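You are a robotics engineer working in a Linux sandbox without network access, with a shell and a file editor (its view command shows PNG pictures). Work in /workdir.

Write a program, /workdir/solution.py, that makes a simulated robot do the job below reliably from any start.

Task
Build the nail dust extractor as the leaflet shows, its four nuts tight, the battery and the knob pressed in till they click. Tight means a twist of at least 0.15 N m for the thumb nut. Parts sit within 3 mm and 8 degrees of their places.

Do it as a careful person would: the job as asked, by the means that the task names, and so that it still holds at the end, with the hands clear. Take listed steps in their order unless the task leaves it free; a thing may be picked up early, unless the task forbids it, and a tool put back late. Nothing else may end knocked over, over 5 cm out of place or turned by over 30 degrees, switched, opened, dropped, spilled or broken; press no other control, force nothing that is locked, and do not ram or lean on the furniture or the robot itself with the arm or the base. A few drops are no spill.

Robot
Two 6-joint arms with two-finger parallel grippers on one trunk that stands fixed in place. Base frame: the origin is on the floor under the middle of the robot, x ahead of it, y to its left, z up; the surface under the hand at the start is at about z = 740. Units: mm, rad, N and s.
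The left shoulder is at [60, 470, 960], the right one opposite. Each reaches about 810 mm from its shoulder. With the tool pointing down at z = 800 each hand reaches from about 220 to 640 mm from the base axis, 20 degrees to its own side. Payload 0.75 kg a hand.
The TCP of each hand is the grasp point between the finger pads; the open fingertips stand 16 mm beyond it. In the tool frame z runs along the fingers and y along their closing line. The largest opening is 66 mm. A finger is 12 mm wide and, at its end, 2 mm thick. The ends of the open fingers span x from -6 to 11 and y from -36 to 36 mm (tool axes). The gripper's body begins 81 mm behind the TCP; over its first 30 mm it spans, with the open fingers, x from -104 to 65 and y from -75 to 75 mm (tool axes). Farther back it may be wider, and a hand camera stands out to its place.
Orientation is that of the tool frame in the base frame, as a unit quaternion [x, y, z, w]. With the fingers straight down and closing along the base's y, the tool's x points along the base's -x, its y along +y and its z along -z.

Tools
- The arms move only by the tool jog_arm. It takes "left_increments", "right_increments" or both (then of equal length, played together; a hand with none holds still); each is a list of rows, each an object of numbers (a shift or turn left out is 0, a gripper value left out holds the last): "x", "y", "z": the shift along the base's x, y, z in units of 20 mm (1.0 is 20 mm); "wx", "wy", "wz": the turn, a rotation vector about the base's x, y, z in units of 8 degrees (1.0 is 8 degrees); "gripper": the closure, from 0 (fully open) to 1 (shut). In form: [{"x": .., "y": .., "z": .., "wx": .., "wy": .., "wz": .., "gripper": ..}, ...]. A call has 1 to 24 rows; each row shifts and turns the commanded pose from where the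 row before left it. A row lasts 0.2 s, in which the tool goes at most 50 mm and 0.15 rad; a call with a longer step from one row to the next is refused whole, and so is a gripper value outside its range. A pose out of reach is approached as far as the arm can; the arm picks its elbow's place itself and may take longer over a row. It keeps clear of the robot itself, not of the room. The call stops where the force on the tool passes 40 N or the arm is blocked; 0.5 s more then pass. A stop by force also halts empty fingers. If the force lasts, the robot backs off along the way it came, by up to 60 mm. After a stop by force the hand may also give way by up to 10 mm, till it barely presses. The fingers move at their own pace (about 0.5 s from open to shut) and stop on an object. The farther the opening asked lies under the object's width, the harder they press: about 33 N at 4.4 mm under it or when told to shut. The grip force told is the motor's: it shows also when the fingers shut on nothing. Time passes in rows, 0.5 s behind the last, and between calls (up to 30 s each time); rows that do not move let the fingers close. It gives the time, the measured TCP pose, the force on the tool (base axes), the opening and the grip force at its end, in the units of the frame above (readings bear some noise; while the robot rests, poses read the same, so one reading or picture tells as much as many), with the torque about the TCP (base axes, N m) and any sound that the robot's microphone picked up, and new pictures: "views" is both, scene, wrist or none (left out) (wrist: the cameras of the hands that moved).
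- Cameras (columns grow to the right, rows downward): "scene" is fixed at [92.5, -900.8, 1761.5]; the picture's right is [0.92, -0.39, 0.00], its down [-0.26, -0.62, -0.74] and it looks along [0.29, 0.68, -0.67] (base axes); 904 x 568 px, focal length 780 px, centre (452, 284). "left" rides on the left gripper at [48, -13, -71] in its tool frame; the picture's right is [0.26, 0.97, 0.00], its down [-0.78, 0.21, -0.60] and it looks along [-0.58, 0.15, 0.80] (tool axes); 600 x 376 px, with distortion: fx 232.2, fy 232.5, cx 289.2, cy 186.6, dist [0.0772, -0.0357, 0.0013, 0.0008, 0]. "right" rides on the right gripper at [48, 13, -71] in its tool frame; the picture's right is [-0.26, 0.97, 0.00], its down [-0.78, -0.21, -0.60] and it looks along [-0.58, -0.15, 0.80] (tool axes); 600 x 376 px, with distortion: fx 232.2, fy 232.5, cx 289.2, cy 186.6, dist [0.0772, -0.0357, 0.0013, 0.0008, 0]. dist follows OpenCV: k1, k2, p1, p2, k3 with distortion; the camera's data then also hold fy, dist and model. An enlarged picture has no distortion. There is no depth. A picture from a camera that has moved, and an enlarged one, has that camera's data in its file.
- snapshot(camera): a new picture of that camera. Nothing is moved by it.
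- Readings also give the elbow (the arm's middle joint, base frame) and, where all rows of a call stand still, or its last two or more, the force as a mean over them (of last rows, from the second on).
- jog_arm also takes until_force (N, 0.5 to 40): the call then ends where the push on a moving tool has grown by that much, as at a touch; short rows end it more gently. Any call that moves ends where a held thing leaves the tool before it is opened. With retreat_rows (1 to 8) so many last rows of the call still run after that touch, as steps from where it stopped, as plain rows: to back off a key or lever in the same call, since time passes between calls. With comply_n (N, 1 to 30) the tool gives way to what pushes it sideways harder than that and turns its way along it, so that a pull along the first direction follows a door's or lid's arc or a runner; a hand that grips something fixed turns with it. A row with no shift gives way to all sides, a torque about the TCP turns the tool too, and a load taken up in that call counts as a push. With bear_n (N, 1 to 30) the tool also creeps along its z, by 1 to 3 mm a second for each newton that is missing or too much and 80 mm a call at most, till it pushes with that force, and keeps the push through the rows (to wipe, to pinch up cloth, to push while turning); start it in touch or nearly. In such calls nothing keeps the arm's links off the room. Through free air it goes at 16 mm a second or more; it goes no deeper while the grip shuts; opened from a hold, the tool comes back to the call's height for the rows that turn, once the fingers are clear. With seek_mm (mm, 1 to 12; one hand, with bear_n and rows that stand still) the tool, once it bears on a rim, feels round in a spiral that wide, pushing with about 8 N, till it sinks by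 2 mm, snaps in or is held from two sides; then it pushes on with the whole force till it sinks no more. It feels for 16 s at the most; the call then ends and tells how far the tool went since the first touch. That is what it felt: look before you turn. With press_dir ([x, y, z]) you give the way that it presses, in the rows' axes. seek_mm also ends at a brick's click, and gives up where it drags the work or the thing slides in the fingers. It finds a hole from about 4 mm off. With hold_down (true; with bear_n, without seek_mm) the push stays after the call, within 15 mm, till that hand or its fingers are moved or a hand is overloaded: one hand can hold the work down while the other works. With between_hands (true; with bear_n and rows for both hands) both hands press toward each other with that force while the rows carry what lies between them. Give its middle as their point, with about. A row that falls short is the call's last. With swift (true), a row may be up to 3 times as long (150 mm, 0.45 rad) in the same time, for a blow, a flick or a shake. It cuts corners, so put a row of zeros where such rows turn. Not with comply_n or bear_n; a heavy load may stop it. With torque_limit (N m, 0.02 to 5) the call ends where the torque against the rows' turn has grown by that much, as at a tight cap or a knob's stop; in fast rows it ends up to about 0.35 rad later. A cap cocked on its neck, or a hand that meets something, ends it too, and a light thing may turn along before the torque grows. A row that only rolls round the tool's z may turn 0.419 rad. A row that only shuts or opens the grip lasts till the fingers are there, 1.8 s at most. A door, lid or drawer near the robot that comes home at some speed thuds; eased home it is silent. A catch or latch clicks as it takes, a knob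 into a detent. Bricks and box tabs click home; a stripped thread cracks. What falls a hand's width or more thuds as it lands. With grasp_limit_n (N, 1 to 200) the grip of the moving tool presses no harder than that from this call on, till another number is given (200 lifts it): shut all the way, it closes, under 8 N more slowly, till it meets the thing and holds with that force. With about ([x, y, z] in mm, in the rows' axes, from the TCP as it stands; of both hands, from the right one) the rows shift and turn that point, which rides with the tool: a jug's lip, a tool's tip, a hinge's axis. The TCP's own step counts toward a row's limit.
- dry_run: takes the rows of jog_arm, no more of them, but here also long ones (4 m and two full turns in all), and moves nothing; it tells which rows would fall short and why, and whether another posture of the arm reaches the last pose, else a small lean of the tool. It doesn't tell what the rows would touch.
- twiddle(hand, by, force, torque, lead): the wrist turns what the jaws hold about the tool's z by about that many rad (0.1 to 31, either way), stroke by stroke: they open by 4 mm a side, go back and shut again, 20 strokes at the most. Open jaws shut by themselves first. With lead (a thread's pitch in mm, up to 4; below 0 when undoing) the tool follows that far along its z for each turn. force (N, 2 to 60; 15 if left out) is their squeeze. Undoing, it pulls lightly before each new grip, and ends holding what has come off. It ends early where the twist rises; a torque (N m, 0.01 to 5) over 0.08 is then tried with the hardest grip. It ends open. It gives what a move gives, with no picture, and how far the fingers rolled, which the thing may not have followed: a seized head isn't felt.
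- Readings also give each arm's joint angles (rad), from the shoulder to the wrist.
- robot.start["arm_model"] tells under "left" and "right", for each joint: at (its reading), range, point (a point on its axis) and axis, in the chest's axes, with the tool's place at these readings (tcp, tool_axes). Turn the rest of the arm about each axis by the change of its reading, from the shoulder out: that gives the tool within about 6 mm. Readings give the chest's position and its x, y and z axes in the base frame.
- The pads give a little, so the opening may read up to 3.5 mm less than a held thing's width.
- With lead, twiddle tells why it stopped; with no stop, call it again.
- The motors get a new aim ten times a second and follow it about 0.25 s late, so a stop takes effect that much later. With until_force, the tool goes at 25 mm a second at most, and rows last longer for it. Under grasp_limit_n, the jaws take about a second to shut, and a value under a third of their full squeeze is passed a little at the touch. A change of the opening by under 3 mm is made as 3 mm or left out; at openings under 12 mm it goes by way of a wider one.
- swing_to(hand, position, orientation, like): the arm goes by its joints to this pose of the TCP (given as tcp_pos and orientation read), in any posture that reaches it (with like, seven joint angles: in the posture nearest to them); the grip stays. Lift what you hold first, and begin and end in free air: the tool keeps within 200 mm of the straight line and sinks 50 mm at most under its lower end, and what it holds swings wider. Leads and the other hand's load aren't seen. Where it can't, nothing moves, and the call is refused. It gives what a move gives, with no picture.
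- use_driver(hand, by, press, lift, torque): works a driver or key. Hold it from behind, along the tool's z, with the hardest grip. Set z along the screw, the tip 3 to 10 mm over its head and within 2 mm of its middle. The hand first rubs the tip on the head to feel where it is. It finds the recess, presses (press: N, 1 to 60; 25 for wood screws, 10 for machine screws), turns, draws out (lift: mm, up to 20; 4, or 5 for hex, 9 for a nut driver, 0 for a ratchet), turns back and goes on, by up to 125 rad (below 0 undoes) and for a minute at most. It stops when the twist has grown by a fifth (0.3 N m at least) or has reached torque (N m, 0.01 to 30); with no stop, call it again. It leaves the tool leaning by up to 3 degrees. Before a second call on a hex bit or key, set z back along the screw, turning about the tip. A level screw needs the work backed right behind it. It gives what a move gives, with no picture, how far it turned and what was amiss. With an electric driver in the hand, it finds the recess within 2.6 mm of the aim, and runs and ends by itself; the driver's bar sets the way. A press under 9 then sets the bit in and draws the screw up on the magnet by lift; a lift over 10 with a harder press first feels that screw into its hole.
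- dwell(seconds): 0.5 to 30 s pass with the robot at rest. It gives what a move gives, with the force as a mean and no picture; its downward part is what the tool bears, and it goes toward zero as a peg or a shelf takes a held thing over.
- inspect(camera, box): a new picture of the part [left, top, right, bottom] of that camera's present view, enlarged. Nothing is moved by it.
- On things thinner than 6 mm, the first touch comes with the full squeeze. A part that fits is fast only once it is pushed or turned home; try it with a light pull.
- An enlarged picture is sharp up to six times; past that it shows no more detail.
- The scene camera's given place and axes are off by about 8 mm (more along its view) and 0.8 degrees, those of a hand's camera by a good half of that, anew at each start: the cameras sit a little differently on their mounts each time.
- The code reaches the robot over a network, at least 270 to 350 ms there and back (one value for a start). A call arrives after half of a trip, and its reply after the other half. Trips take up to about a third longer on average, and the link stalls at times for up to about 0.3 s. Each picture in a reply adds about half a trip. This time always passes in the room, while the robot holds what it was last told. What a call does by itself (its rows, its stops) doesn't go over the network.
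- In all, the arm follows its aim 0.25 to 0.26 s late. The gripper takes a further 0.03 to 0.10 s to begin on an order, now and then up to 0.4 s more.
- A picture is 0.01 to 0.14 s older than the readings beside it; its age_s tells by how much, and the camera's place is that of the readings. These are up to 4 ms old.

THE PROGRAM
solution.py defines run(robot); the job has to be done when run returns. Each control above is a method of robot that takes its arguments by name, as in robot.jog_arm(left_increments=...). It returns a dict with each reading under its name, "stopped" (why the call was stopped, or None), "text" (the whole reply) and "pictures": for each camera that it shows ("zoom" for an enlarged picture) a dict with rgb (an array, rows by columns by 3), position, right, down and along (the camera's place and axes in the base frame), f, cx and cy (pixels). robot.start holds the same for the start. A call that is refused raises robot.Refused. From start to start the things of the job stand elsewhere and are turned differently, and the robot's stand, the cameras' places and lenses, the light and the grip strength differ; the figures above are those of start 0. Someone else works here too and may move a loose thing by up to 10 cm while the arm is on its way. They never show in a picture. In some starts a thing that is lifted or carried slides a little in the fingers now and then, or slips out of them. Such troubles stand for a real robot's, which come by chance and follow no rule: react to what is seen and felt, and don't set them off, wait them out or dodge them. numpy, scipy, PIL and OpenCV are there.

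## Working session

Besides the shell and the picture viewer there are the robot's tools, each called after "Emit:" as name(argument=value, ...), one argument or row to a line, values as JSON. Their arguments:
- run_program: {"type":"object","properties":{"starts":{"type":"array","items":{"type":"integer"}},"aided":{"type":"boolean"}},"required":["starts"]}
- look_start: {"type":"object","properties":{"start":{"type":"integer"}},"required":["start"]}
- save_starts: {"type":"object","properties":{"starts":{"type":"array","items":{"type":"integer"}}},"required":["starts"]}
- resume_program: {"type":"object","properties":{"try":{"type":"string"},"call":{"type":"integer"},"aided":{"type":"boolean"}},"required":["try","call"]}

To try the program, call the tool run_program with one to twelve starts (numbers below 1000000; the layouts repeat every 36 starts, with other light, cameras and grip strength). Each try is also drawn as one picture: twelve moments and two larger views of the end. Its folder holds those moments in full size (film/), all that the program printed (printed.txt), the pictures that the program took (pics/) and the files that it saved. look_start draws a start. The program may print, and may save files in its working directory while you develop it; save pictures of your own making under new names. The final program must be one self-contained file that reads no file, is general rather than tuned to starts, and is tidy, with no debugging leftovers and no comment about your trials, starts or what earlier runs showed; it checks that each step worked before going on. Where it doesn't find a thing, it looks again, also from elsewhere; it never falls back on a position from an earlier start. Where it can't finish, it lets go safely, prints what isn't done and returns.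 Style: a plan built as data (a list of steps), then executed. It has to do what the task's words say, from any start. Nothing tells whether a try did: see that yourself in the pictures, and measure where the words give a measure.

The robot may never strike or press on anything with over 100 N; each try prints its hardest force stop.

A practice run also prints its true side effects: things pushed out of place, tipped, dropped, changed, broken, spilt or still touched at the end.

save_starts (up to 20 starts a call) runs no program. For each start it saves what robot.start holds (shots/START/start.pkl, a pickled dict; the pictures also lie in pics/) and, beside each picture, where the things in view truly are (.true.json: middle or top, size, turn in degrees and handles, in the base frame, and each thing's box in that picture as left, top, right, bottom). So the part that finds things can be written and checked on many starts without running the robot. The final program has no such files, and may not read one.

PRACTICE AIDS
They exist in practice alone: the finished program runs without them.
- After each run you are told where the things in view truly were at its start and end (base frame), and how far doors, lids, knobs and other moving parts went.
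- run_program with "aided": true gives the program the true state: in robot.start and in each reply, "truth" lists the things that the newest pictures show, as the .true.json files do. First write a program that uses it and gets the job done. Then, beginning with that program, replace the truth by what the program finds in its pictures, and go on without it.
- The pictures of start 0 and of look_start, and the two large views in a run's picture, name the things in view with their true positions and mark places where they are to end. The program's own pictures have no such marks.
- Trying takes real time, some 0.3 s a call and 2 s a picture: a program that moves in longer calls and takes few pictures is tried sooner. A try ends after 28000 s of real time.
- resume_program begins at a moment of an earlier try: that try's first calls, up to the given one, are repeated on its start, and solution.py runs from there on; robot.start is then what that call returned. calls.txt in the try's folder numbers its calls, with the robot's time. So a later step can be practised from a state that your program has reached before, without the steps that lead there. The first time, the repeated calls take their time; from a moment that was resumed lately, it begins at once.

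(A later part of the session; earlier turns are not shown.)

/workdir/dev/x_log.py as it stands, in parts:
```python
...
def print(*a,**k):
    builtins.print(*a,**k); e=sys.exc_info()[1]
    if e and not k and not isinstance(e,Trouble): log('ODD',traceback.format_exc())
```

```bash
cd /workdir && cat src/d_parts.py; ls runs/040_start216/pics | head -8; head -5 runs/040_start216/calls.txt | cut -c1-200; wc -l runs/040_start216/calls.txt
```

```text
# ---------------------------------------------------------------- the parts (mm); each stands on its origin

WALL_TOP, FLOOR, DECK, POST_TOP = 77.7, 8.5, 46.1, 88.5
HOUSING_MIDDLE = np.array([25.0, -26.0, 0.0])
POSTS = [(52.5, 52.5), (52.5, -52.5), (-52.5, 52.5), (-52.5, -52.5)]


def housing_shape():
    """The origin is under the middle of the posts; x points to the back, y to the left."""
    s = Shape(4)
    s.rectangle((-81.9, 132.1), (-81.9, 81.9), WALL_TOP)
    s.rectangle((-78.2, 78.2), (-78.2, 78.2), WALL_TOP, -LIGHT)
    s.rectangle((-78.2, 78.2), (-78.2, 78.2), FLOOR)
    s.rectangle((-81.9, 132.1), (-134.1, -81.9), DECK)
    s.rectangle((25.1, 93.8), (-125.2, -90.6), DECK, -LIGHT)
    s.rectangle((25.1, 93.8), (-125.2, -90.6), DECK - 24.4)
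    s.line((-81.9, -134.1, 6), (132.1, -134.1, 6))
    s.line((-81.9, -134.1, 6), (-81.9, -81.9, 6))
    for y, top in ((-134.1, DECK), (-81.9, DECK), (81.9, WALL_TOP)):
        s.line((-81.9, y, 6), (-81.9, y, top))
    s.solids = [box(xs, ys, (0, top)) for xs, ys, top in (
        ((-82, -78), (-82, 82), WALL_TOP), ((78, 132), (-82, 82), WALL_TOP), ((-82, 132), (78, 82), WALL_TOP),
        ((-82, 132), (-82, -78), WALL_TOP), ((-82, 25), (-134, -80), DECK), ((94, 132), (-134, -80), DECK),
        ((-82, 132), (-134, -125.2), DECK), ((-82, 132), (-90.6, -80), DECK), ((-80, 80), (-80, 80), FLOOR))]
    for x, y in POSTS:
        s.drum(x, y, 2.35, (FLOOR + 3, POST_TOP - 2))
    for y in (50, -50):
        s.drum(105, y, 3.8, (WALL_TOP + 1, 86))
    s.drum(-42, -108, 2.85, (DECK + 1, 54))
    return s


def mat_shape(half_x, pins, rails):
    s = Shape(6)
    s.rectangle((-half_x, half_x), (-145, 145), 8, -LIGHT, 10)
    s.solids = [box((-half_x - 1, half_x + 1), (-146, 146), (0, 6))]
    s.solids += [box((x - 2.5, x + 2.5), (y - 2.5, y + 2.5), (6, 12)) for x, y in pins]
    s.solids += [box((-20, 130), (y - 4.5, y + 4.5), (6, 15.5)) for y in rails]
    return s


def wedge(front, back, half_width):
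    """The room that the leaflet takes, which leans back along x."""
    profile = (front, 0), (front + 148.5, 264), (back - 40, 264), (back, 0)
    return Solid([(x, y, z) for x, z in profile for y in (-half_width, half_width)])


def leaflet_shape():
    s, up = Shape(8, [wedge(0, 190, 211)]), np.array([0.49, 0, 0.87])
    for height in (0, 8, 96, 184, 272, 303):
        s.line(height * up + [0, -210, 0], height * up + [0, 210, 0])
    for y in (-210, -101.5, 0, 101.5, 210):
        s.line((0, y, 0), (303 if abs(y) > 200 else 272) * up + [0, y, 0])
    return s


def ring_shape(radius, tint):
    s = Shape(0.8)
    s.drum(0, 0, radius, (0.35, 9.45), tint)
    s.circle(0, 0, 9.2, 2.82, -LIGHT)
    return s


def nut_shape():
    s = Shape(1.2)
    s.drum(0, 0, 11.0, (4.2, 13.5), RED)
    s.circle(0, 0, 14, 3.5, -LIGHT)
    s.circle(0, 0, 14, 10.6)
    s.circle(0, 0, 0, 3.3, -LIGHT)
    return s


def knob_shape():
    s = Shape(1.2)
    s.drum(0, 0, 10.97, (0, 14.6), RED)
    s.circle(0, 0, 16, 9.6)
    for radius in (3.25, 3.3, 3.35):  # the bore is what tells its underside, so it counts threefold
        s.circle(0, 0, 0, radius, -LIGHT)
    return s


def fan_shape():
    s = Shape(3)
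    s.block(60, 60, (0, 25), 0.1, 6, -LIGHT)
    s.rectangle((-60, 60), (-60, 60), 25, corner=7)
    s.circle(0, 0, 25, 55.7)
    s.circle(0, 0, 25.6, 14.1, LIGHT)
    for x, y in POSTS:
        s.circle(x, y, 24.3, 2.8, -LIGHT)
    return s


def frame_shape():
    """Its bar and its pockets run along x."""
    s = Shape(3)
    for side in (1, -1):
        s.line((side * 60, -44, 11.5), (side * 60, 44, 11.5))
        s.line((-40, side * 8.55, 11.5), (40, side * 8.55, 11.5), (0, -side, 0), LIGHT)
        s.line((-40, side * 45.4, 11.5), (40, side * 45.4, 11.5))
        for end in (1, -1):
            s.line((end * 41.5, side * 10, 11.5), (end * 41.5, side * 42, 11.5))
            s.line((end * 3, side * 12, 2), (end * 3, side * 40, 2), (-end, 0, 0), LIGHT)
            s.line((end * 36.1, side * 12, 2), (end * 36.1, side * 40, 2), (end, 0, 0), LIGHT)
        s.solids += [box((side * 41.5, side * 60), (-60, 60), (0, 11.4)), box((-42, 42), (side * 45, side * 47), (0, 11.4))]
    s.solids.append(box((-42, 42), (-8.5, 8.5), (0, 11.4)))
    for x, y in POSTS:
        s.drum(x, y, 6, (13, 22.6))
        s.circle(x, y, 23, 5.9, LIGHT)
        s.circle(x, y, 22.6, 2.8, -LIGHT)
    return s


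def cassette_shape():
    s = Shape(2)
    s.block(40.65, 17.7, (0, 20), 0.5, 1.5, TEAL)
    s.lips((-39.2, 39.2), (-16.2, 16.2), 19.55, -TEAL, 2)
    return s


def grille_shape():
    """Its slots run along x."""
    s = Shape(3)
    s.rectangle((-77.2, 77.2), (-77.2, 77.2), 1.3, corner=6)
    for y in range(-40, 41, 10):
        for xs in ((11.5, 60.6), (-60.6, -11.5)):
            s.rectangle(xs, (y - 2.3, y + 2.3), 1.3, -LIGHT, 1.3)
    for x, y in POSTS:
        s.circle(x, y, 1.3, 2.5, -LIGHT)
    s.drum(0, 0, 8, (1.5, 14.4), RED)
    s.solids.append(box((-77, 77), (-77, 77), (0, 1.3)))
    return s


def battery_shape():
    s = Shape(2)
    s.block(33.9, 16.8, (0, 42), 2.5, 2.5, -LIGHT)
    for x in (-7, 0, 7):
        s.rectangle((x - 2.5, x + 2.5), (-9.5, 9.5), 42, GREEN, 1)
    return s


def rest_shape():
    s = Shape(3)
    s.block(76.3, 23.2, (0, 12), 0.5, 8, RED, levels=(-1,))
    s.block(76.1, 23.1, (12, 30), 7.5, 7.5, RED, levels=(1,))
    for x in (50, -50):
        s.circle(x, 0, 0, 4.6, -LIGHT)
    return s


class Kind:
    """A sort of part.

    turns: in how many headings it fits (0: in any).
    hold: the width of what the fingers hold, and from which height to which they may hold it.
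    squeeze: the force to hold it with. handle: it is held by something round.
    colour: the name of the colour that gives it away. topples: how many of its ways to lie are looked for.
    """

    def __init__(self, name, shape, size, turns, hold, squeeze, colour, handle=False, topples=0):
        self.name, self.shape, self.size, self.turns = name, shape, np.array(size, float), turns
        self.width, self.lowest, self.highest = hold
        self.squeeze, self.colour, self.handle = squeeze, colour, handle or not turns
        self.middle = size[2] / 2 * UP
        self.radius = np.hypot(*size[:2]) / 2 if turns else size[0] / 2
        self.corners = np.vstack([solid.corners for solid in shape.solids])
        self.skin = Solid(self.corners).skin(max(6.0, self.radius / 5))
        falls = [(0, 0, 0), (0, np.pi / 2, 0), (0, np.pi, 0), (np.pi / 2, 0, 0)][:topples + 1]
        self.stances = [self.standing(spin(fall)) for fall in falls]
        self.leanings = [] if turns else [self.standing(spin([0, tilt, 0])) for tilt in (0.45, 0.95)]
        self.reversible = topples == 1

    def extent(self, direction):
        """Its size along a direction of its own frame."""
        if self.turns:
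            return np.abs(direction) @ self.size
        return self.size[0] * np.hypot(*direction[:2]) + self.size[2] * abs(direction[2])

    def standing(self, turn):
        """Its pose when it lies turned so, with its middle over the origin."""
        return pose(self.extent(turn[2]) / 2 * UP - turn @ self.middle, turn)

    def alike(self, place):
        """The poses that look like this one."""
        count = self.turns or 24
        return [place @ flat((0, 0, 0), i * 2 * np.pi / count) for i in range(count)]


DAMPER = Kind("damper", ring_shape(7.49, BLUE), (15, 15, 10), 0, (15, 2.7, 10), 14, "blue", topples=1)
SPACER = Kind("spacer", ring_shape(6.03, YELLOW), (12, 12, 10), 0, (12, 2.7, 10), 15, "cream", topples=1)
FAN = Kind("fan", fan_shape(), (120, 120, 25), 4, (40, 17, 25.6), 30, "black", handle=True)
FRAME = Kind("frame", frame_shape(), (120, 120, 23), 2, (17, 3.5, 11.5), 30, None)
CASSETTE = Kind("cassette", cassette_shape(), (81.3, 35.4, 20), 2, (35.4, 11.5, 20), 15, "teal", topples=3)
GRILLE = Kind("grille", grille_shape(), (154, 154, 15), 2, (16, 4, 15), 30, None, handle=True)
NUT = Kind("nut", nut_shape(), (22, 22, 14), 0, (22, 4.5, 14), 15, "copper", topples=2)
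KNOB = Kind("knob", knob_shape(), (22, 22, 16), 0, (22, 5, 14.6), 20, "copper", topples=2)
BATTERY = Kind("battery", battery_shape(), (68, 34, 42), 2, (34, 33.5, 39.5), 30, "black", topples=3)
REST = Kind("wrist rest", rest_shape(), (152, 46, 30), 2, (46, 5, 24), 20, "pink", topples=3)
HOUSING = housing_shape()
KIT = {REST: 1, CASSETTE: 2, FAN: 1, BATTERY: 1, GRILLE: 1, FRAME: 1, NUT: 4, KNOB: 1, DAMPER: 4, SPACER: 4}
PATCH_AREAS = {"blue": (60, 500), "cream": (50, 350), "copper": (70, 1000), "teal": (300, 5000),
               "pink": (1500, 15000), "black": (1200, 25000)}

ROBOT_DECK = Shape(solids=[box((-300, 188), (-700, 700), (0, 838))])

# What surrounds the housing, from its middle: a wall and a shelf, where the leaflet may be, and where to look for props.
WALLS = Shape(solids=[box((-900, 600), (600, 700), (0, 800)), box((100, 600), (-900, -615), (0, 800))])
LEAFLET_ZONE = Shape(solids=[wedge(155, 480, 300)])
PINS = list(itertools.product((-66, -112), (-105.6, -35.2, 35.2, 105.6)))
PROPS = {"left mat": (mat_shape(135.5, PINS, ()), (-15, 300, 0), (72, 42)),
         "right mat": (mat_shape(143, (), (21.5, 96.5)), (-5, -295, 0), (72, 42)),
         "leaflet": (leaflet_shape(), (225, 0, 0), (60, 90))}
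MATS = ["left mat", "right mat"]


class Thing:
    """A part that has been found."""

    def __init__(self, kind, place):
        self.kind, self.pose = kind, place
        self.seated, self.fast, self.turned = False, False, 0.0

    @property
    def middle(self):
        return carry(self.pose, self.kind.middle)
000_left.json
000_left.png
000_right.json
000_right.png
000_scene.json
000_scene.png
006_left.json
006_left.png
1 0.9 s swing_to
2 1.9 s swing_to
3 7.1 s jog_arm
4 10.3 s jog_arm
5 10.6 s snapshot
1290 runs/040_start216/calls.txt
```

View /workdir/runs/040_start216/film.png

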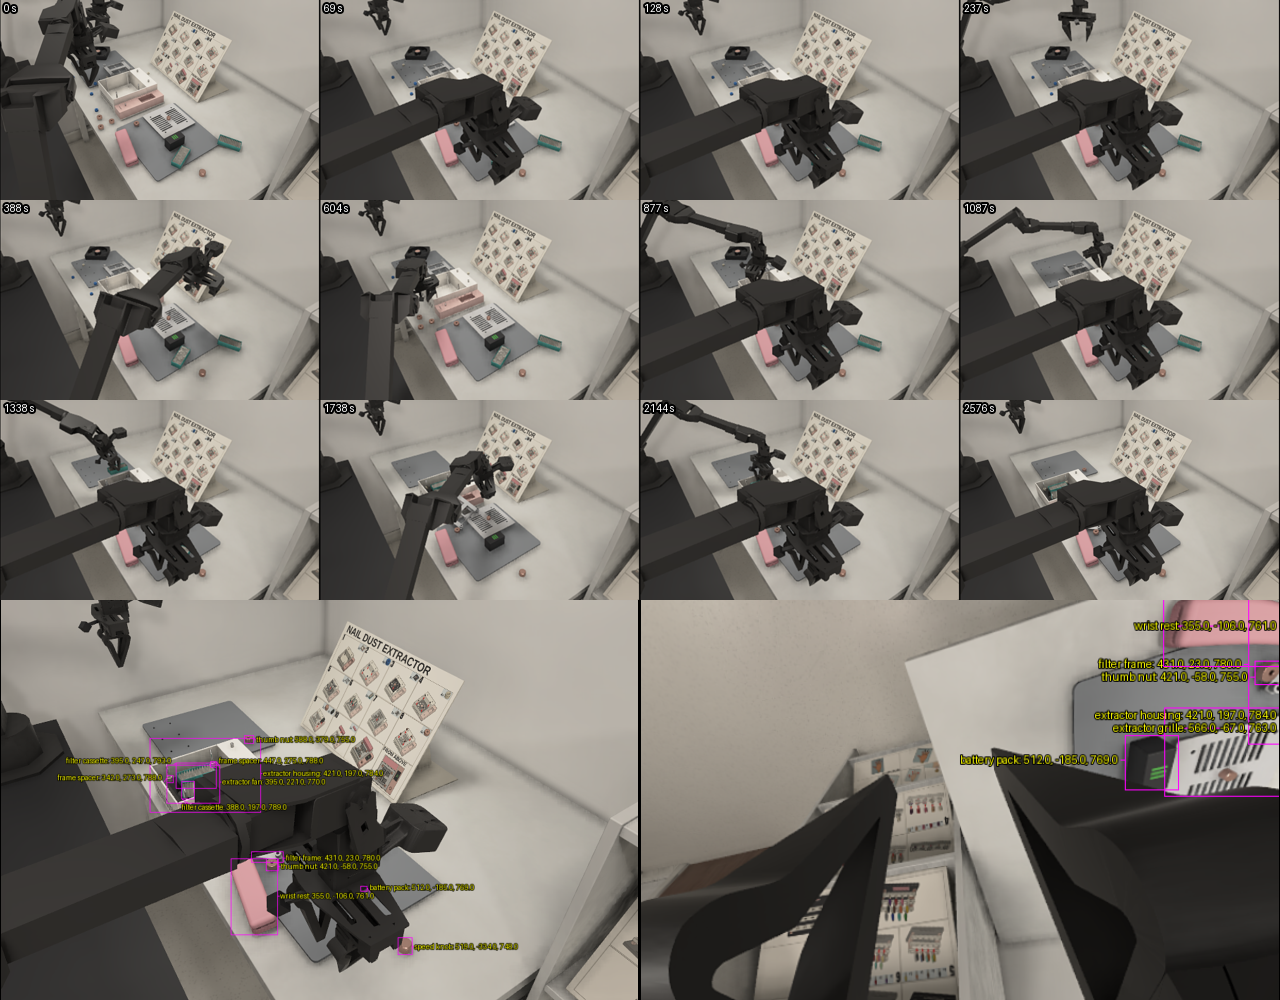

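```bash
cd /workdir && ls runs/040_start216/pics/*.png | sed 's/.*\///' | sort -n | awk -F_ '{print $0}' | tr '\n' ' ' | cut -c1-6000; echo; awk '$2>1080 && $2<1400' runs/040_start216/calls.txt | awk '{printf "%s:%s:%s ", $1,$2,$4}' | cut -c1-5000
```

```text
000_left.png 000_right.png 000_scene.png 006_left.png 009_left.png 010_zoom.png 013_left.png 014_zoom.png 016_left.png 017_zoom.png 020_left.png 021_zoom.png 023_left.png 024_zoom.png 027_left.png 028_zoom.png 032_left.png 033_zoom.png 036_left.png 037_zoom.png 039_left.png 040_zoom.png 046_right.png 047_zoom.png 049_right.png 051_zoom.png 053_right.png 054_zoom.png 057_right.png 058_zoom.png 060_right.png 062_zoom.png 064_right.png 065_zoom.png 068_right.png 069_zoom.png 071_right.png 072_zoom.png 075_right.png 076_zoom.png 078_right.png 079_zoom.png 082_right.png 084_right.png 088_left.png 090_left.png 093_left.png 095_left.png 098_left.png 101_left.png 104_left.png 106_left.png 110_right.png 112_right.png 116_right.png 119_right.png 121_right.png 124_right.png 129_left.png 131_left.png 133_left.png 136_left.png 138_left.png 140_left.png 142_left.png 145_left.png 147_left.png 149_left.png 152_left.png 154_left.png 157_left.png 160_left.png 162_left.png 164_left.png 166_left.png 169_left.png 172_right.png 176_left.png 178_left.png 180_left.png 182_left.png 185_left.png 187_left.png 189_left.png 191_left.png 196_right.png 198_right.png 204_left.png 206_left.png 208_left.png 210_left.png 215_right.png 218_right.png 220_right.png 225_left.png 227_left.png 229_zoom.png 231_zoom.png 236_zoom.png 238_zoom.png 240_zoom.png 242_zoom.png 246_zoom.png 248_zoom.png 251_zoom.png 254_zoom.png 256_zoom.png 259_zoom.png 262_zoom.png 265_zoom.png 267_zoom.png 269_zoom.png 271_zoom.png 273_zoom.png 278_zoom.png 280_zoom.png 282_zoom.png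 284_zoom.png 286_zoom.png 289_zoom.png 293_zoom.png 295_zoom.png 298_zoom.png 300_zoom.png 303_zoom.png 305_zoom.png 307_zoom.png 309_zoom.png 311_zoom.png 313_zoom.png 315_zoom.png 318_zoom.png 320_zoom.png 322_zoom.png 324_zoom.png 326_zoom.png 330_zoom.png 340_zoom.png 342_zoom.png 343_left.png 356_zoom.png 361_zoom.png 364_zoom.png 376_zoom.png 379_zoom.png 380_left.png 396_zoom.png 400_zoom.png 403_zoom.png 412_zoom.png 414_zoom.png 415_left.png 432_zoom.png 436_zoom.png 439_zoom.png 448_zoom.png 452_zoom.png 453_left.png 465_zoom.png 469_zoom.png 471_left.png 474_zoom.png 483_zoom.png 487_zoom.png 488_left.png 517_zoom.png 521_zoom.png 525_zoom.png 534_zoom.png 537_zoom.png 538_left.png 555_zoom.png 559_zoom.png 562_zoom.png 572_zoom.png 574_zoom.png 575_left.png 587_zoom.png 591_zoom.png 594_zoom.png 604_zoom.png 607_zoom.png 608_left.png 625_zoom.png 629_zoom.png 632_zoom.png 643_zoom.png 646_zoom.png 647_left.png 659_zoom.png 663_zoom.png 665_left.png 668_zoom.png 680_zoom.png 682_zoom.png 683_left.png 708_zoom.png 712_zoom.png 717_zoom.png 750_zoom.png 752_zoom.png 758_zoom.png 768_zoom.png 772_zoom.png 773_left.png 786_zoom.png 790_zoom.png 792_zoom.png 795_left.png 797_left.png 799_left.png 802_left.png 804_left.png 806_left.png 809_left.png 812_left.png 814_left.png 817_left.png 819_left.png 821_left.png 824_left.png 826_zoom.png 828_zoom.png 831_left.png 833_left.png 835_left.png 837_left.png 839_left.png 841_left.png 843_left.png 845_left.png 847_left.png 850_left.png 852_zoom.png 854_zoom.png 859_zoom.png 883_zoom.png 885_zoom.png 892_zoom.png 901_zoom.png 904_zoom.png 905_left.png 918_zoom.png 922_zoom.png 924_zoom.png 927_left.png 929_zoom.png 931_zoom.png 934_zoom.png 936_zoom.png 938_zoom.png 941_zoom.png 943_right.png 945_right.png 947_right.png 949_right.png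 951_right.png 953_right.png 955_right.png 957_right.png 959_right.png 961_right.png 963_right.png 965_right.png 967_right.png 970_left.png 972_left.png 974_left.png 976_left.png 980_right.png 982_right.png 984_right.png 986_zoom.png 989_zoom.png 991_zoom.png 993_zoom.png 995_zoom.png 997_zoom.png 1001_zoom.png 1003_zoom.png 1006_zoom.png 1020_left.png 1022_zoom.png 1024_zoom.png 1026_zoom.png 1028_zoom.png 1030_zoom.png 1033_zoom.png 1065_zoom.png 1067_zoom.png 1070_zoom.png 1079_zoom.png 1081_zoom.png 1082_left.png 1095_zoom.png 1099_zoom.png 1101_zoom.png 1104_left.png 1106_zoom.png 1108_zoom.png 1110_zoom.png 1114_zoom.png 1143_zoom.png 1145_zoom.png 1148_zoom.png 1157_zoom.png 1159_zoom.png 1160_left.png 1174_zoom.png 1179_zoom.png 1181_zoom.png 1184_left.png 1186_zoom.png 1188_zoom.png 1190_zoom.png 1194_zoom.png 1224_zoom.png 1227_zoom.png 1231_zoom.png 1256_zoom.png 1258_zoom.png 1281_left.png 1284_zoom.png 1288_left.png 1290_zoom.png 1292_left.png 1294_left.png 1296_left.png 1298_left.png 1300_left.png 1302_left.png 1304_left.png 1306_left.png 1308_left.png 1310_left.png 1312_zoom.png 1314_zoom.png 1319_zoom.png 1332_left.png 1334_zoom.png 1336_zoom.png 1338_zoom.png 1341_left.png 1343_left.png 1345_left.png 1347_left.png 1349_left.png 1351_left.png 1353_left.png 1355_zoom.png 1357_zoom.png 

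546:1080.1:jog_arm 547:1081.3:jog_arm 548:1082.5:jog_arm 549:1084.4:jog_arm 550:1086.7:jog_arm 551:1087.0:inspect 552:1093.0:jog_arm 553:1094.2:jog_arm 554:1094.5:inspect 555:1095.2:snapshot 556:1096.7:jog_arm 557:1097.9:jog_arm 558:1099.1:jog_arm 559:1100.3:jog_arm 560:1101.6:jog_arm 561:1102.7:jog_arm 562:1103.7:jog_arm 563:1104.7:jog_arm 564:1105.8:jog_arm 565:1106.9:jog_arm 566:1108.2:jog_arm 567:1109.5:jog_arm 568:1110.7:jog_arm 569:1111.9:jog_arm 570:1113.1:jog_arm 571:1114.4:jog_arm 572:1114.7:inspect 573:1115.9:jog_arm 574:1117.2:jog_arm 575:1119.2:jog_arm 576:1119.5:inspect 577:1120.9:jog_arm 578:1125.2:jog_arm 579:1125.5:inspect 580:1127.3:jog_arm 581:1128.9:jog_arm 582:1130.1:jog_arm 583:1131.3:jog_arm 584:1132.6:jog_arm 585:1133.9:jog_arm 586:1134.8:jog_arm 587:1135.8:jog_arm 588:1137.7:jog_arm 589:1139.9:jog_arm 590:1140.2:inspect 591:1145.8:jog_arm 592:1146.1:inspect 593:1146.7:snapshot 594:1148.1:jog_arm 595:1149.3:jog_arm 596:1150.6:jog_arm 597:1151.8:jog_arm 598:1153.0:jog_arm 599:1154.2:jog_arm 600:1155.5:jog_arm 601:1156.7:jog_arm 602:1158.0:jog_arm 603:1159.2:jog_arm 604:1160.4:jog_arm 605:1160.7:inspect 606:1162.1:jog_arm 607:1163.3:jog_arm 608:1165.3:jog_arm 609:1165.6:inspect 610:1168.5:jog_arm 611:1168.8:snapshot 612:1170.0:jog_arm 613:1173.2:jog_arm 614:1173.5:inspect 615:1175.1:jog_arm 616:1176.8:jog_arm 617:1178.4:jog_arm 618:1179.6:jog_arm 619:1180.8:jog_arm 620:1182.0:jog_arm 621:1183.2:jog_arm 622:1184.3:jog_arm 623:1185.3:jog_arm 624:1186.5:jog_arm 625:1188.7:jog_arm 626:1189.0:inspect 627:1195.1:jog_arm 628:1195.4:inspect 629:1196.3:snapshot 630:1197.7:jog_arm 631:1198.9:jog_arm 632:1200.1:jog_arm 633:1201.4:jog_arm 634:1202.6:jog_arm 635:1203.7:jog_arm 636:1204.7:jog_arm 637:1205.8:jog_arm 638:1206.7:jog_arm 639:1207.8:jog_arm 640:1209.0:jog_arm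 641:1210.3:jog_arm 642:1211.5:jog_arm 643:1212.7:jog_arm 644:1214.0:jog_arm 645:1215.4:jog_arm 646:1216.8:jog_arm 647:1218.0:jog_arm 648:1219.2:jog_arm 649:1220.4:jog_arm 650:1221.7:jog_arm 651:1222.9:jog_arm 652:1224.2:jog_arm 653:1224.6:inspect 654:1226.3:jog_arm 655:1227.5:jog_arm 656:1230.3:jog_arm 657:1230.7:inspect 658:1233.4:jog_arm 659:1238.7:jog_arm 660:1244.3:jog_arm 661:1246.6:jog_arm 662:1247.0:inspect 663:1248.5:jog_arm 664:1250.1:jog_arm 665:1251.7:jog_arm 666:1252.9:jog_arm 667:1254.2:jog_arm 668:1255.5:jog_arm 669:1256.7:jog_arm 670:1257.7:jog_arm 671:1259.6:jog_arm 672:1261.8:jog_arm 673:1267.5:jog_arm 674:1269.3:jog_arm 675:1270.9:jog_arm 676:1272.2:jog_arm 677:1273.4:jog_arm 678:1274.6:jog_arm 679:1275.9:jog_arm 680:1277.1:jog_arm 681:1278.5:jog_arm 682:1279.7:jog_arm 683:1280.9:jog_arm 684:1282.2:jog_arm 685:1283.4:jog_arm 686:1284.8:jog_arm 687:1286.1:jog_arm 688:1287.4:jog_arm 689:1288.7:jog_arm 690:1289.7:jog_arm 691:1292.0:jog_arm 692:1294.4:jog_arm 693:1296.7:jog_arm 694:1297.1:inspect 695:1300.6:jog_arm 696:1300.9:inspect 697:1302.7:jog_arm 698:1308.3:jog_arm 699:1309.7:jog_arm 700:1315.7:jog_arm 701:1317.9:jog_arm 702:1318.2:inspect 703:1319.9:jog_arm 704:1321.5:jog_arm 705:1322.8:jog_arm 706:1324.1:jog_arm 707:1325.3:jog_arm 708:1326.5:jog_arm 709:1327.6:jog_arm 710:1329.2:jog_arm 711:1331.5:jog_arm 712:1331.8:inspect 713:1337.9:jog_arm 714:1339.3:jog_arm 715:1339.6:inspect 716:1340.5:snapshot 717:1342.1:jog_arm 718:1344.1:jog_arm 719:1345.3:jog_arm 720:1346.5:jog_arm 721:1347.7:jog_arm 722:1349.1:jog_arm 723:1350.3:jog_arm 724:1352.1:jog_arm 725:1353.3:jog_arm 726:1354.6:jog_arm 727:1355.8:jog_arm 728:1357.1:jog_arm 729:1357.4:inspect 730:1359.0:jog_arm 731:1360.5:jog_arm 732:1363.0:jog_arm 733:1363.3:inspect 734:1365.8:jog_arm 735:1366.1:inspect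 736:1368.5:jog_arm 737:1370.5:jog_arm 738:1370.8:snapshot 739:1376.2:jog_arm 740:1376.5:snapshot 741:1383.2:jog_arm 742:1383.6:snapshot 743:1387.1:jog_arm 744:1390.5:jog_arm 745:1390.8:snapshot 746:1397.0:jog_arm 747:1397.3:snapshot 
```

```bash
cd /workdir/runs/040_start216/pics && python /workdir/dev/mont.py /workdir/out/m.jpg 4 0.5 665_left.png 668_zoom.png 680_zoom.png 682_zoom.png 683_left.png 708_zoom.png 712_zoom.png 717_zoom.png 768_zoom.png 772_zoom.png 773_left.png 786_zoom.png 790_zoom.png 792_zoom.png 795_left.png 797_left.png; cat /workdir/dev/mont.py
```

```text
import sys,cv2,numpy as np
# mont.py out cols scale files...
out,cols,sc=sys.argv[1],int(sys.argv[2]),float(sys.argv[3])
ims=[]
for f in sys.argv[4:]:
    im=cv2.imread(f); im=cv2.resize(im,None,fx=sc,fy=sc,interpolation=cv2.INTER_AREA if sc<1 else cv2.INTER_CUBIC)
    cv2.putText(im,f.split('/')[-1][:-4],(3,14),0,.5,(0,255,255),1); ims.append(im)
h=max(i.shape[0] for i in ims); w=max(i.shape[1] for i in ims)
rows=(len(ims)+cols-1)//cols
M=np.zeros((rows*h,cols*w,3),np.uint8)
for k,i in enumerate(ims): M[k//cols*h:k//cols*h+i.shape[0],k%cols*w:k%cols*w+i.shape[1]]=i
cv2.imwrite(out,M)
```

View /workdir/out/m.jpg

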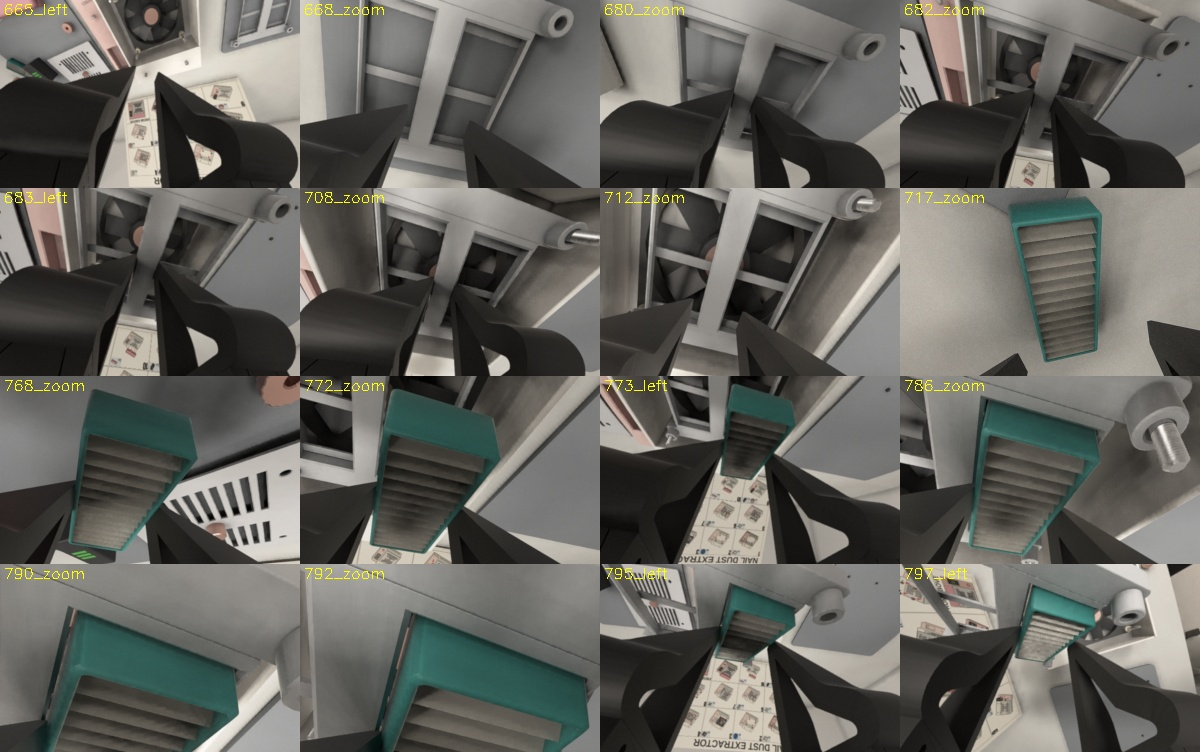

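```bash
cd /workdir && cat src/b_arm.py; sed -n 725,740p runs/040_start216/calls.txt
```

```text
# ---------------------------------------------------------------- arms

class Chain:
    """Kinematics of one arm: waist, shoulder, elbow, forearm roll, wrist pitch and wrist roll."""
    AXES = np.eye(3)[[2, 1, 1, 2, 1, 2]]
    LINKS = np.array([[0, 0, 0], [59.55, 0, 300], [0, 0, 300], [0, 0, 0], [0, 0, 0], [0, 0, 199.7]])

    def __init__(self, model, chest):
        self.shoulder = carry(chest, model["point"][1])
        self.base = chest[:3, :3]

    def unfold(self, q):
        """The tool's pose, and each joint's axis and place."""
        turn, place = self.base, self.shoulder
        axes, places = np.empty((6, 3)), np.empty((6, 3))
        for j in range(6):
            axes[j], places[j] = turn @ self.AXES[j], place
            turn = turn @ spin(self.AXES[j] * q[j])
            place = place + turn @ self.LINKS[j]
        return pose(place, turn), axes, places

    def forward(self, q):
        return self.unfold(q)[0]

    def jacobian(self, q, point):
        """The twist about a point of the tool that each joint makes."""
        tool, axes, places = self.unfold(q)
        return np.vstack([np.cross(axes, carry(tool, point) - places).T, axes.T])

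    def crank(self, q):
        """The place of the upper arm's corner, which swings out backwards as the hand is drawn in."""
        return self.shoulder + self.base @ spin([0, 0, q[0]]) @ spin([0, q[1], 0]) @ (self.LINKS[1] * UP)

    def wrist(self, tool):
        """The wrist's place, from the shoulder."""
        return (carry(tool, -self.LINKS[5]) - self.shoulder) @ self.base

    def solve(self, tool):
        """The elbow-up joint angles for a pose; with a straight elbow if it is too far."""
        wrist = self.wrist(tool)
        upper, fore, stretch = np.linalg.norm([self.LINKS[1], self.LINKS[2], wrist], axis=1)
        cosine = np.clip((stretch ** 2 - upper ** 2 - fore ** 2) / (2 * upper * fore), -1, 1)
        bend, crank = np.arccos(cosine), np.arctan2(*self.LINKS[1, [0, 2]])
        pitch = np.arctan2(np.hypot(*wrist[:2]), wrist[2]) - np.arctan2(fore * np.sin(bend), upper + fore * cosine)
        rest = (self.base @ spin([0, 0, heading(wrist)]) @ spin([0, pitch + bend, 0])).T @ tool[:3, :3]
        return np.array([heading(wrist), pitch - crank, bend + crank,
                         heading(rest[:, 2]), tilt_of(rest), np.arctan2(rest[2, 1], -rest[2, 0])])


def finger_corners(side):
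    """Cuts through a shut finger from its tip to its root, in the tool frame."""
    cuts = [(16, (-1, 9), (0, 1.5)), (-34, (-20, 19), (4.3, 23)), (-50, (-26, 28), (5.8, 26.3)), (-81, (-20, 20), (7, 26.5))]
    return [(x, side * y, z) for z, xs, ys in cuts for x in xs for y in ys]


FINGERS = {side: [Solid(finger_corners(side)[:8]), Solid(finger_corners(side)[4:])] for side in (1, -1)}
FINGER_SKIN = Solid(finger_corners(1)).skin(5)
BODY_SKIN = np.vstack([solid.skin(14) for solid in (
    box((-30, 30), (-76, 76), (-110, -81)),
    Solid([(x, y, z) for x, z in ((55, -59), (67, -72), (57, -86), (42, -72)) for y in (-24, 24)]),
    Solid([(x, y, z) for x, z in ((-104, -81), (-118, -112), (-75, -146), (-66, -100)) for y in (-24, 24)]))]
    + [box((-32, 32), (-35, 35), (-225, -130)).corners])
FINGERTIP = np.array([4.0, 0, 16])


def hand_skin(gap):
    finger = FINGER_SKIN + [0, gap / 2, 0]
    return np.vstack([finger, finger * [1, -1, 1], BODY_SKIN])


class Arm:
    """One arm with its hand. All poses that it takes and gives are true ones, as far as it is calibrated."""
    LOWEST, HIGHEST = np.array([-1.5, -1.0, 0.4, -1.5, 0.3, -2.95]), np.array([1.5, 1.2, 2.8, 1.5, 2.12, 2.95])
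    STIFFNESS = np.array([200, 270, 230, 60, 90, 20])  # N m per rad
    EASY_ELBOW = 0.66
    HOVER = np.array([0, -0.018, 0, 0, 0, 0])  # lifts the hand by about a centimetre

    def __init__(self, robot, side):
        start = robot.start
        self.robot, self.side, self.reply = robot, side, start
        self.chain = Chain(start["arm_model"][side], pose(start["chest position"], np.transpose(start["chest axes"])))
        self.lens = start["pictures"][side]
        self.nominal_mount = inverse(self.read_pose()) @ camera_pose(self.lens)
        self.offsets, self.mount, self.slack = np.zeros(6), np.eye(4), 7.0
        self.command, self.aim = self.read_pose(), self.angles
        self.way, self.trim = np.zeros(6), np.zeros(6)
        self.load, self.grip, self.width = None, None, 0.0
        self.adrift, self.clicked = True, False

    def reading(self, name):
        return self.reply[self.side + "_" + name]

    def read_pose(self):
        return pose(self.reading("tcp_pos"), Rotation.from_quat(self.reading("orientation")).as_matrix())

    @property
    def angles(self):
        return self.chain.solve(self.read_pose())

    @property
    def tool(self):
        return self.chain.forward(self.angles + self.offsets)

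    @property
    def target(self):
        """The pose that the tool was last sent to."""
        return self.chain.forward(self.aim + self.offsets)

    @property
    def point(self):
        """The point of the tool that has to be exact: its load's foot, or else its fingertips."""
        return FINGERTIP if self.load is None else self.grip[:3, 3]

    @property
    def error(self):
        """The twist about that point from where the tool is to where it was sent."""
        tool = self.tool
        return twist_between(tool, self.target, carry(tool, self.point))

    @property
    def gap(self):
        return self.reading("finger_gap")

    @property
    def push(self):
        """The downward force, less the joints' friction on the way down."""
        return self.reading("ft_force")[2] - 3.5

    @property
    def twist(self):
        """The torque against a clockwise turn about the upright, as the wrist's roll tells it."""
        axis = self.read_pose()[:3, 2]
        return np.dot(self.reading("ft_torque"), axis) / axis[2]

    def posture(self, tool):
        """Motor angles that bring the tool to a pose; None if it is out of reach."""
        q = self.chain.solve(tool) - self.offsets
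        return q if (q > self.LOWEST).all() and (q < self.HIGHEST).all() else None

    def easy_posture(self, tool):
        """The same, but not with the elbow all but straight, as the arm is then unsteady."""
        q = self.posture(tool)
        return q if q is not None and q[2] > self.EASY_ELBOW else None

    def reachable(self, tool):
        q = self.posture(tool)
        if q is None:
            raise Trouble("the way is out of the %s arm's reach" % self.side)
        return q

    def lifted(self, tool, level, reach):
        """The pose raised to a level, and drawn in till the wrist is within this reach."""
        tool = raised(tool, max(0, level - tool[2, 3]))
        wrist = self.chain.wrist(tool)
        excess = np.hypot(*wrist[:2]) - np.sqrt(reach ** 2 - wrist[2] ** 2)
        return shifted(tool, -max(0, excess) * self.chain.base @ unit(wrist * [1, 1, 0]))

    def skin(self):
        """Points on the hand and on what it holds, in the tool frame."""
        points = hand_skin(self.gap)
        return points if self.load is None else np.vstack([points, carry(self.grip, self.load.kind.skin)])

    def send(self, commands, **options):
        """Plays these commanded poses as rows."""
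        rows = []
        for goal in commands:
            for target in line_of(self.command, goal, 48, 0.14):
                twist = twist_between(self.command, target, self.command[:3, 3])
                values = np.r_[twist[:3] / 20, twist[3:] / np.radians(8)]
                rows.append(dict(zip(("x", "y", "z", "wx", "wy", "wz"), values.tolist())))
                self.command = target
        for first in range(0, len(rows), 24):
            self.jog(rows[first:first + 24], **options)

    def jog(self, rows, **options):
        self.note(self.robot.jog_arm(**{self.side + "_increments": rows}, **options))

    def note(self, reply):
        self.reply = reply
        self.clicked |= any(sound in str(self.reply.get("heard")) for sound in ("snap", "click"))
        if self.reply["stopped"]:
            self.command, self.aim, self.adrift = self.read_pose(), self.angles, True
            raise Stopped(self.reply["stopped"])

    def lead(self, q):
        """By how much each joint has to be led for its sag and for its friction, the way it last went."""
        out = np.hypot(*self.chain.wrist(self.chain.forward(q))[:2])
        sag, friction = np.array([[0, 2.5 - 0.061 * out, -6, 0, 0, 0], [2, 9.7 + 0.0234 * out, 8, 2, 1, 3]])
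        return (sag + self.way * friction) / 1000

    def command_for(self, q):
        self.way = np.clip(self.way + (q - self.aim) / 0.0015, -1, 1)
        self.aim = q
        return self.chain.forward(q + self.lead(q) + self.trim)

    def play(self, postures, hold=1):
        commands = [self.command_for(q) for q in postures]
        self.send(commands + commands[-1:] * hold)

    def follow(self, poses, hold=1):
        self.play([self.reachable(tool) for tool in poses], hold)

    def slide(self, goal, step=20.0):
        """A straight move."""
        self.follow(line_of(self.target, goal, step))

    def turns_for(self, twist, height):
        """Joint turns for a small twist. The wrist makes the level part, as it has the least friction."""
        joints, axes = ([1, 3, 4, 5], [0, 1, 2, 5]) if height else ([3, 4, 5], [0, 1, 5])
        jacobian, turns = self.chain.jacobian(self.angles + self.offsets, self.point), np.zeros(6)
        turns[joints] = np.linalg.solve(jacobian[np.ix_(axes, joints)], twist[axes])
        return turns

    def correct(self, gain, height=True):
        """Trims the next moves by the present error."""
        most = np.array([0, 0.04, 0, 0.07, 0.04, 0.07])
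        self.trim = np.clip(self.trim + gain * self.turns_for(self.error, height), -most, most)

    def deflect(self, turns):
        """Commands the joints off their aim by each of these turns, one after the other."""
        self.send([self.chain.forward(self.aim + self.lead(self.aim) + self.trim + turn) for turn in turns])

    def wiggle(self, radius):
        """Circles once round the aim, as one feels for a hole."""
        shifts = [*radius * compass(10), radius * compass(1)[0], 0 * UP, 0 * UP]
        self.deflect([self.turns_for(np.r_[shift, 0, 0, 0], False) for shift in shifts])

    def descend(self, goal, tolerance=0.7):
        """Comes down to a pose through what should be free air, more exactly with each stage."""
        height = self.target[2, 3] - goal[2, 3]
        stages = [stage for stage in (80, 60, 42, 28, 14, 9, 5, 2) if stage < height - 3]
        for stage in stages + [0]:
            self.slide(raised(goal, stage), 6)
            if self.push > 10:
                raise Trouble("something is in the way of the %s hand" % self.side)
            if stage:
                self.correct(0.85 if stage == stages[0] else 0.5, stage > 3)
        for _ in range(5):
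            error = self.error
            if self.push < 6 and (np.hypot(*error[:2]) > tolerance or abs(error[5]) > tolerance / 75):
                self.correct(0.6, False)
                self.play([self.aim], 0)
        if np.linalg.norm(self.error[:3]) > 9:
            self.adrift = True
            raise Trouble("the %s hand doesn't get where it is sent" % self.side)

    def dip(self, goal):
        """Comes down to a pose from a hover, by the shoulder alone, and over again while it misses."""
        q = self.reachable(goal)
        for _ in range(4):
            self.play([q + share * self.HOVER for share in (1, 1, 0.5, 0)])
            miss = np.linalg.norm(self.error[:3])
            self.correct(0.6)
            if miss < 2.2:
                break

    def sink(self, height, step, force):
        """Goes straight down step by step; tells whether it got to the height before it pushed with the force."""
        while self.tool[2, 3] > height:
            if self.push > force or self.error[2] < -8 - 2 * force:
                return False
            self.follow([raised(self.target, -min(step, max(1, self.tool[2, 3] - height + 0.5)))])
        return True

    def drag(self, shift):
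        """Moves the hand by a shift against a load, which makes the soft arm lag."""
        goal = self.tool[:3, 3] + shift
        while (goal - self.tool[:3, 3]) @ unit(shift) > 2:
            if np.linalg.norm(self.error[:3]) > 40:
                raise Trouble("the %s hand's load doesn't slide" % self.side)
            rest = goal - self.tool[:3, 3]
            self.slide(shifted(self.target, np.r_[min(12, np.linalg.norm(rest)) * unit(rest[:2]), 0.5 * rest[2]]), 4)
        self.slide(pose(self.tool[:3, 3], self.target[:3, :3]), 4)

    def bear(self, force):
        """Pushes straight down with the fingertips, from the height that they have got to."""
        self.aim = self.reachable(raised(self.target, -max(0, self.error[2])))
        torques = -force * self.chain.jacobian(self.aim + self.offsets, FINGERTIP)[2] / 1000
        self.deflect([torques / self.STIFFNESS] * 2)

    def rise(self, height):
        """Goes straight up, by as much of this height as the reach allows."""
        start = raised(self.target, max(0, -self.error[2]))
        poses = itertools.takewhile(lambda tool: self.posture(tool) is not None, line_of(start, raised(start, height), 7))
        self.play([self.posture(tool) for tool in poses] or [self.aim])

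    def relieve(self):
        """Ends the push without lifting."""
        q = self.posture(raised(self.target, max(0, -self.error[2])))
        self.aim = self.aim if q is None else q
        self.play([self.aim], 0)

    def anchor(self):
        """Makes the commanded pose known exactly. Free air only."""
        goal = self.chain.forward(self.aim + self.lead(self.aim))
        with contextlib.suppress(self.robot.Refused):
            self.note(self.robot.swing_to(hand=self.side, position=goal[:3, 3].tolist(),
                                          orientation=Rotation.from_matrix(goal[:3, :3]).as_quat().tolist(),
                                          like=list(self.reading("joint angles"))))
            self.command, self.adrift = goal, False

    def open_to(self, gap, **options):
        self.jog([{"gripper": float(np.clip(1 - gap / 66, 0, 1))}], **options)

    def camera(self, tool):
        return tool @ self.nominal_mount @ self.mount

    def view_of(self, picture):
        q = self.chain.solve(camera_pose(picture) @ inverse(self.nominal_mount))
        tool = self.chain.forward(q + self.offsets)
        view = View(picture, self.camera(tool))
        view.tool, view.angles = tool, q
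        view.covers = [(solid, tool @ pose([0, side * self.gap / 2, 0]), self.slack)
                       for side in (1, -1) for solid in FINGERS[side]]
        view.load, view.grip = self.load, self.grip
        return view

    def look(self):
        return self.view_of(self.robot.snapshot(camera=self.side)["pictures"][self.side])

    def zoom(self, points, margin=6):
        """An enlarged picture of the place that these points span."""
        pixels = View(self.lens, self.camera(self.tool)).project(np.asarray(points, float))
        size = np.array(self.lens["rgb"].shape[1::-1])
        low, high = np.clip(pixels.min(0) - margin, 0, size - 30), np.clip(pixels.max(0) + margin, 30, size)
        box_ = [int(value) for value in (*low, *np.maximum(high, low + 30))]
        return self.view_of(self.robot.inspect(camera=self.side, box=box_)["pictures"]["zoom"])


class Stopped(Trouble):
    """A move that the robot cut short."""
725 1353.3 s jog_arm
726 1354.6 s jog_arm
727 1355.8 s jog_arm
728 1357.1 s jog_arm
729 1357.4 s inspect
730 1359.0 s jog_arm
731 1360.5 s jog_arm
732 1363.0 s jog_arm
733 1363.3 s inspect
734 1365.8 s jog_arm
735 1366.1 s inspect
736 1368.5 s jog_arm
737 1370.5 s jog_arm
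738 1370.8 s snapshot
739 1376.2 s jog_arm
740 1376.5 s snapshot
```

```bash
cd /workdir/runs/040_start216/pics && python /workdir/dev/mont.py /workdir/out/m.jpg 2 1 773_left.png 795_left.png 786_zoom.png 790_zoom.png 797_left.png 799_left.png; cat 773_left.json; cat 795_left.json
```

```text
{"position": [400.8, 190.6, 912.8], "right": [-0.1757, 0.9825, -0.0628], "down": [0.4258, 0.1333, 0.895], "along": [0.8877, 0.1305, -0.4416], "f": 232.2, "cx": 289.2, "cy": 186.6, "fy": 232.5, "dist": [0.0772, -0.0357, 0.0013, 0.0008, 0], "model": "radial", "age_s": 0.021}{"position": [410.7, 148.4, 1063.8], "right": [-0.0877, 0.9955, -0.0349], "down": [0.6703, 0.085, 0.7373], "along": [0.7369, 0.0413, -0.6747], "f": 232.2, "cx": 289.2, "cy": 186.6, "fy": 232.5, "dist": [0.0772, -0.0357, 0.0013, 0.0008, 0], "model": "radial", "age_s": 0.041}
```

View /workdir/out/m.jpg

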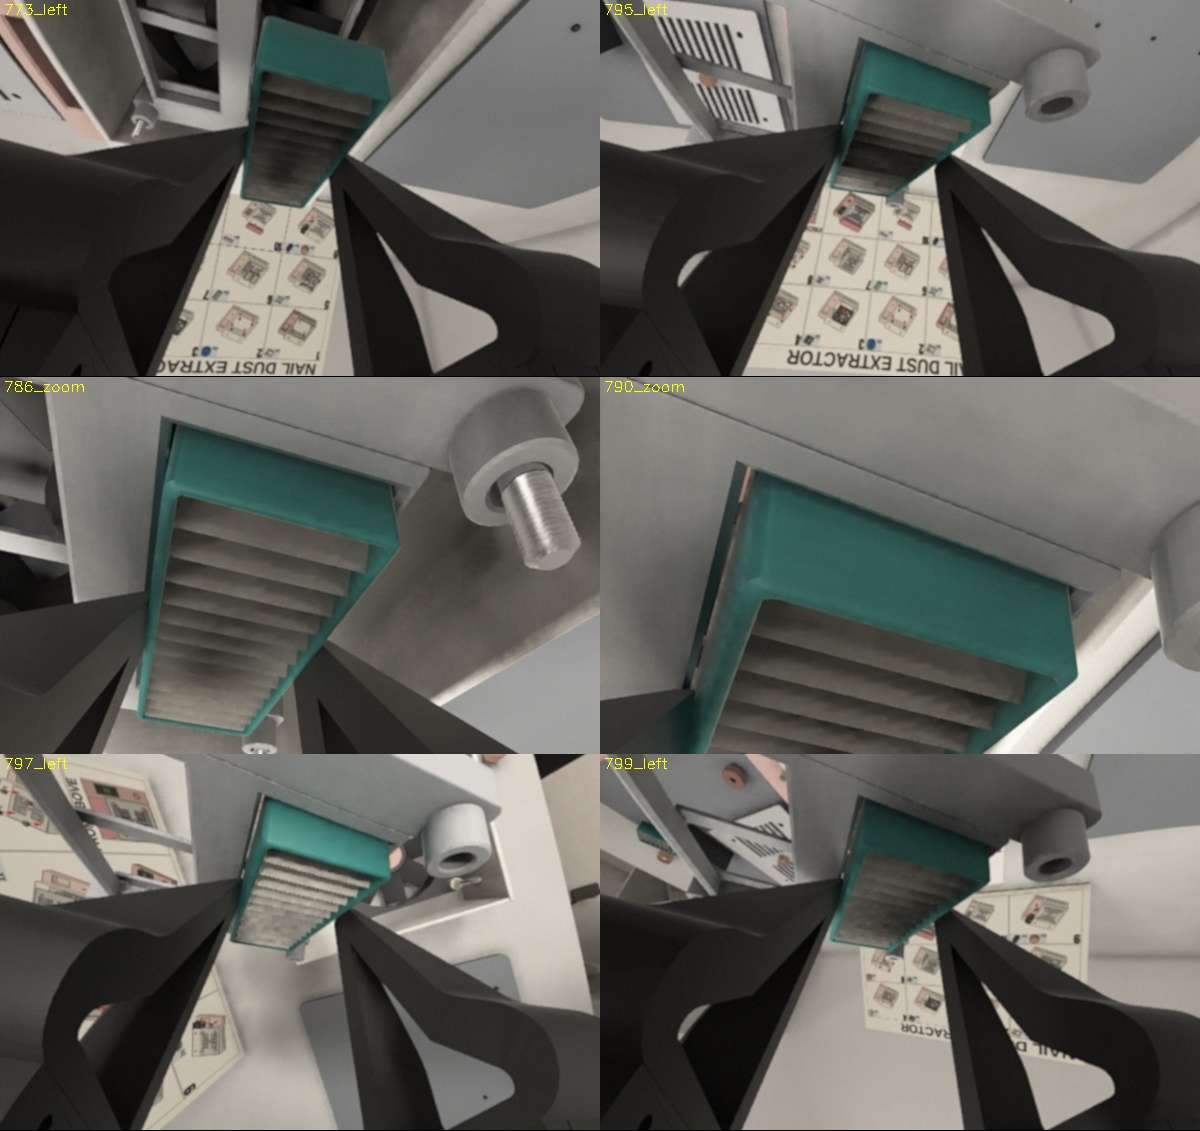

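```bash
cd /workdir && cat > solution.py <<'EOF'
def run(robot):
    def show(tag, r):
        print(tag, {k: r[k] for k in r if k.startswith("left_") and "elbow" not in k}, r.get("stopped"))
    show("start", robot.start)
    for g in (41.4, 41.4, 44, 47, 52):
        r = robot.jog_arm(left_increments=[{"gripper": 1 - g / 66}], views="wrist")
        show(g, r)
        print(r["text"][:200])
EOF
```

```text
(no output)
```

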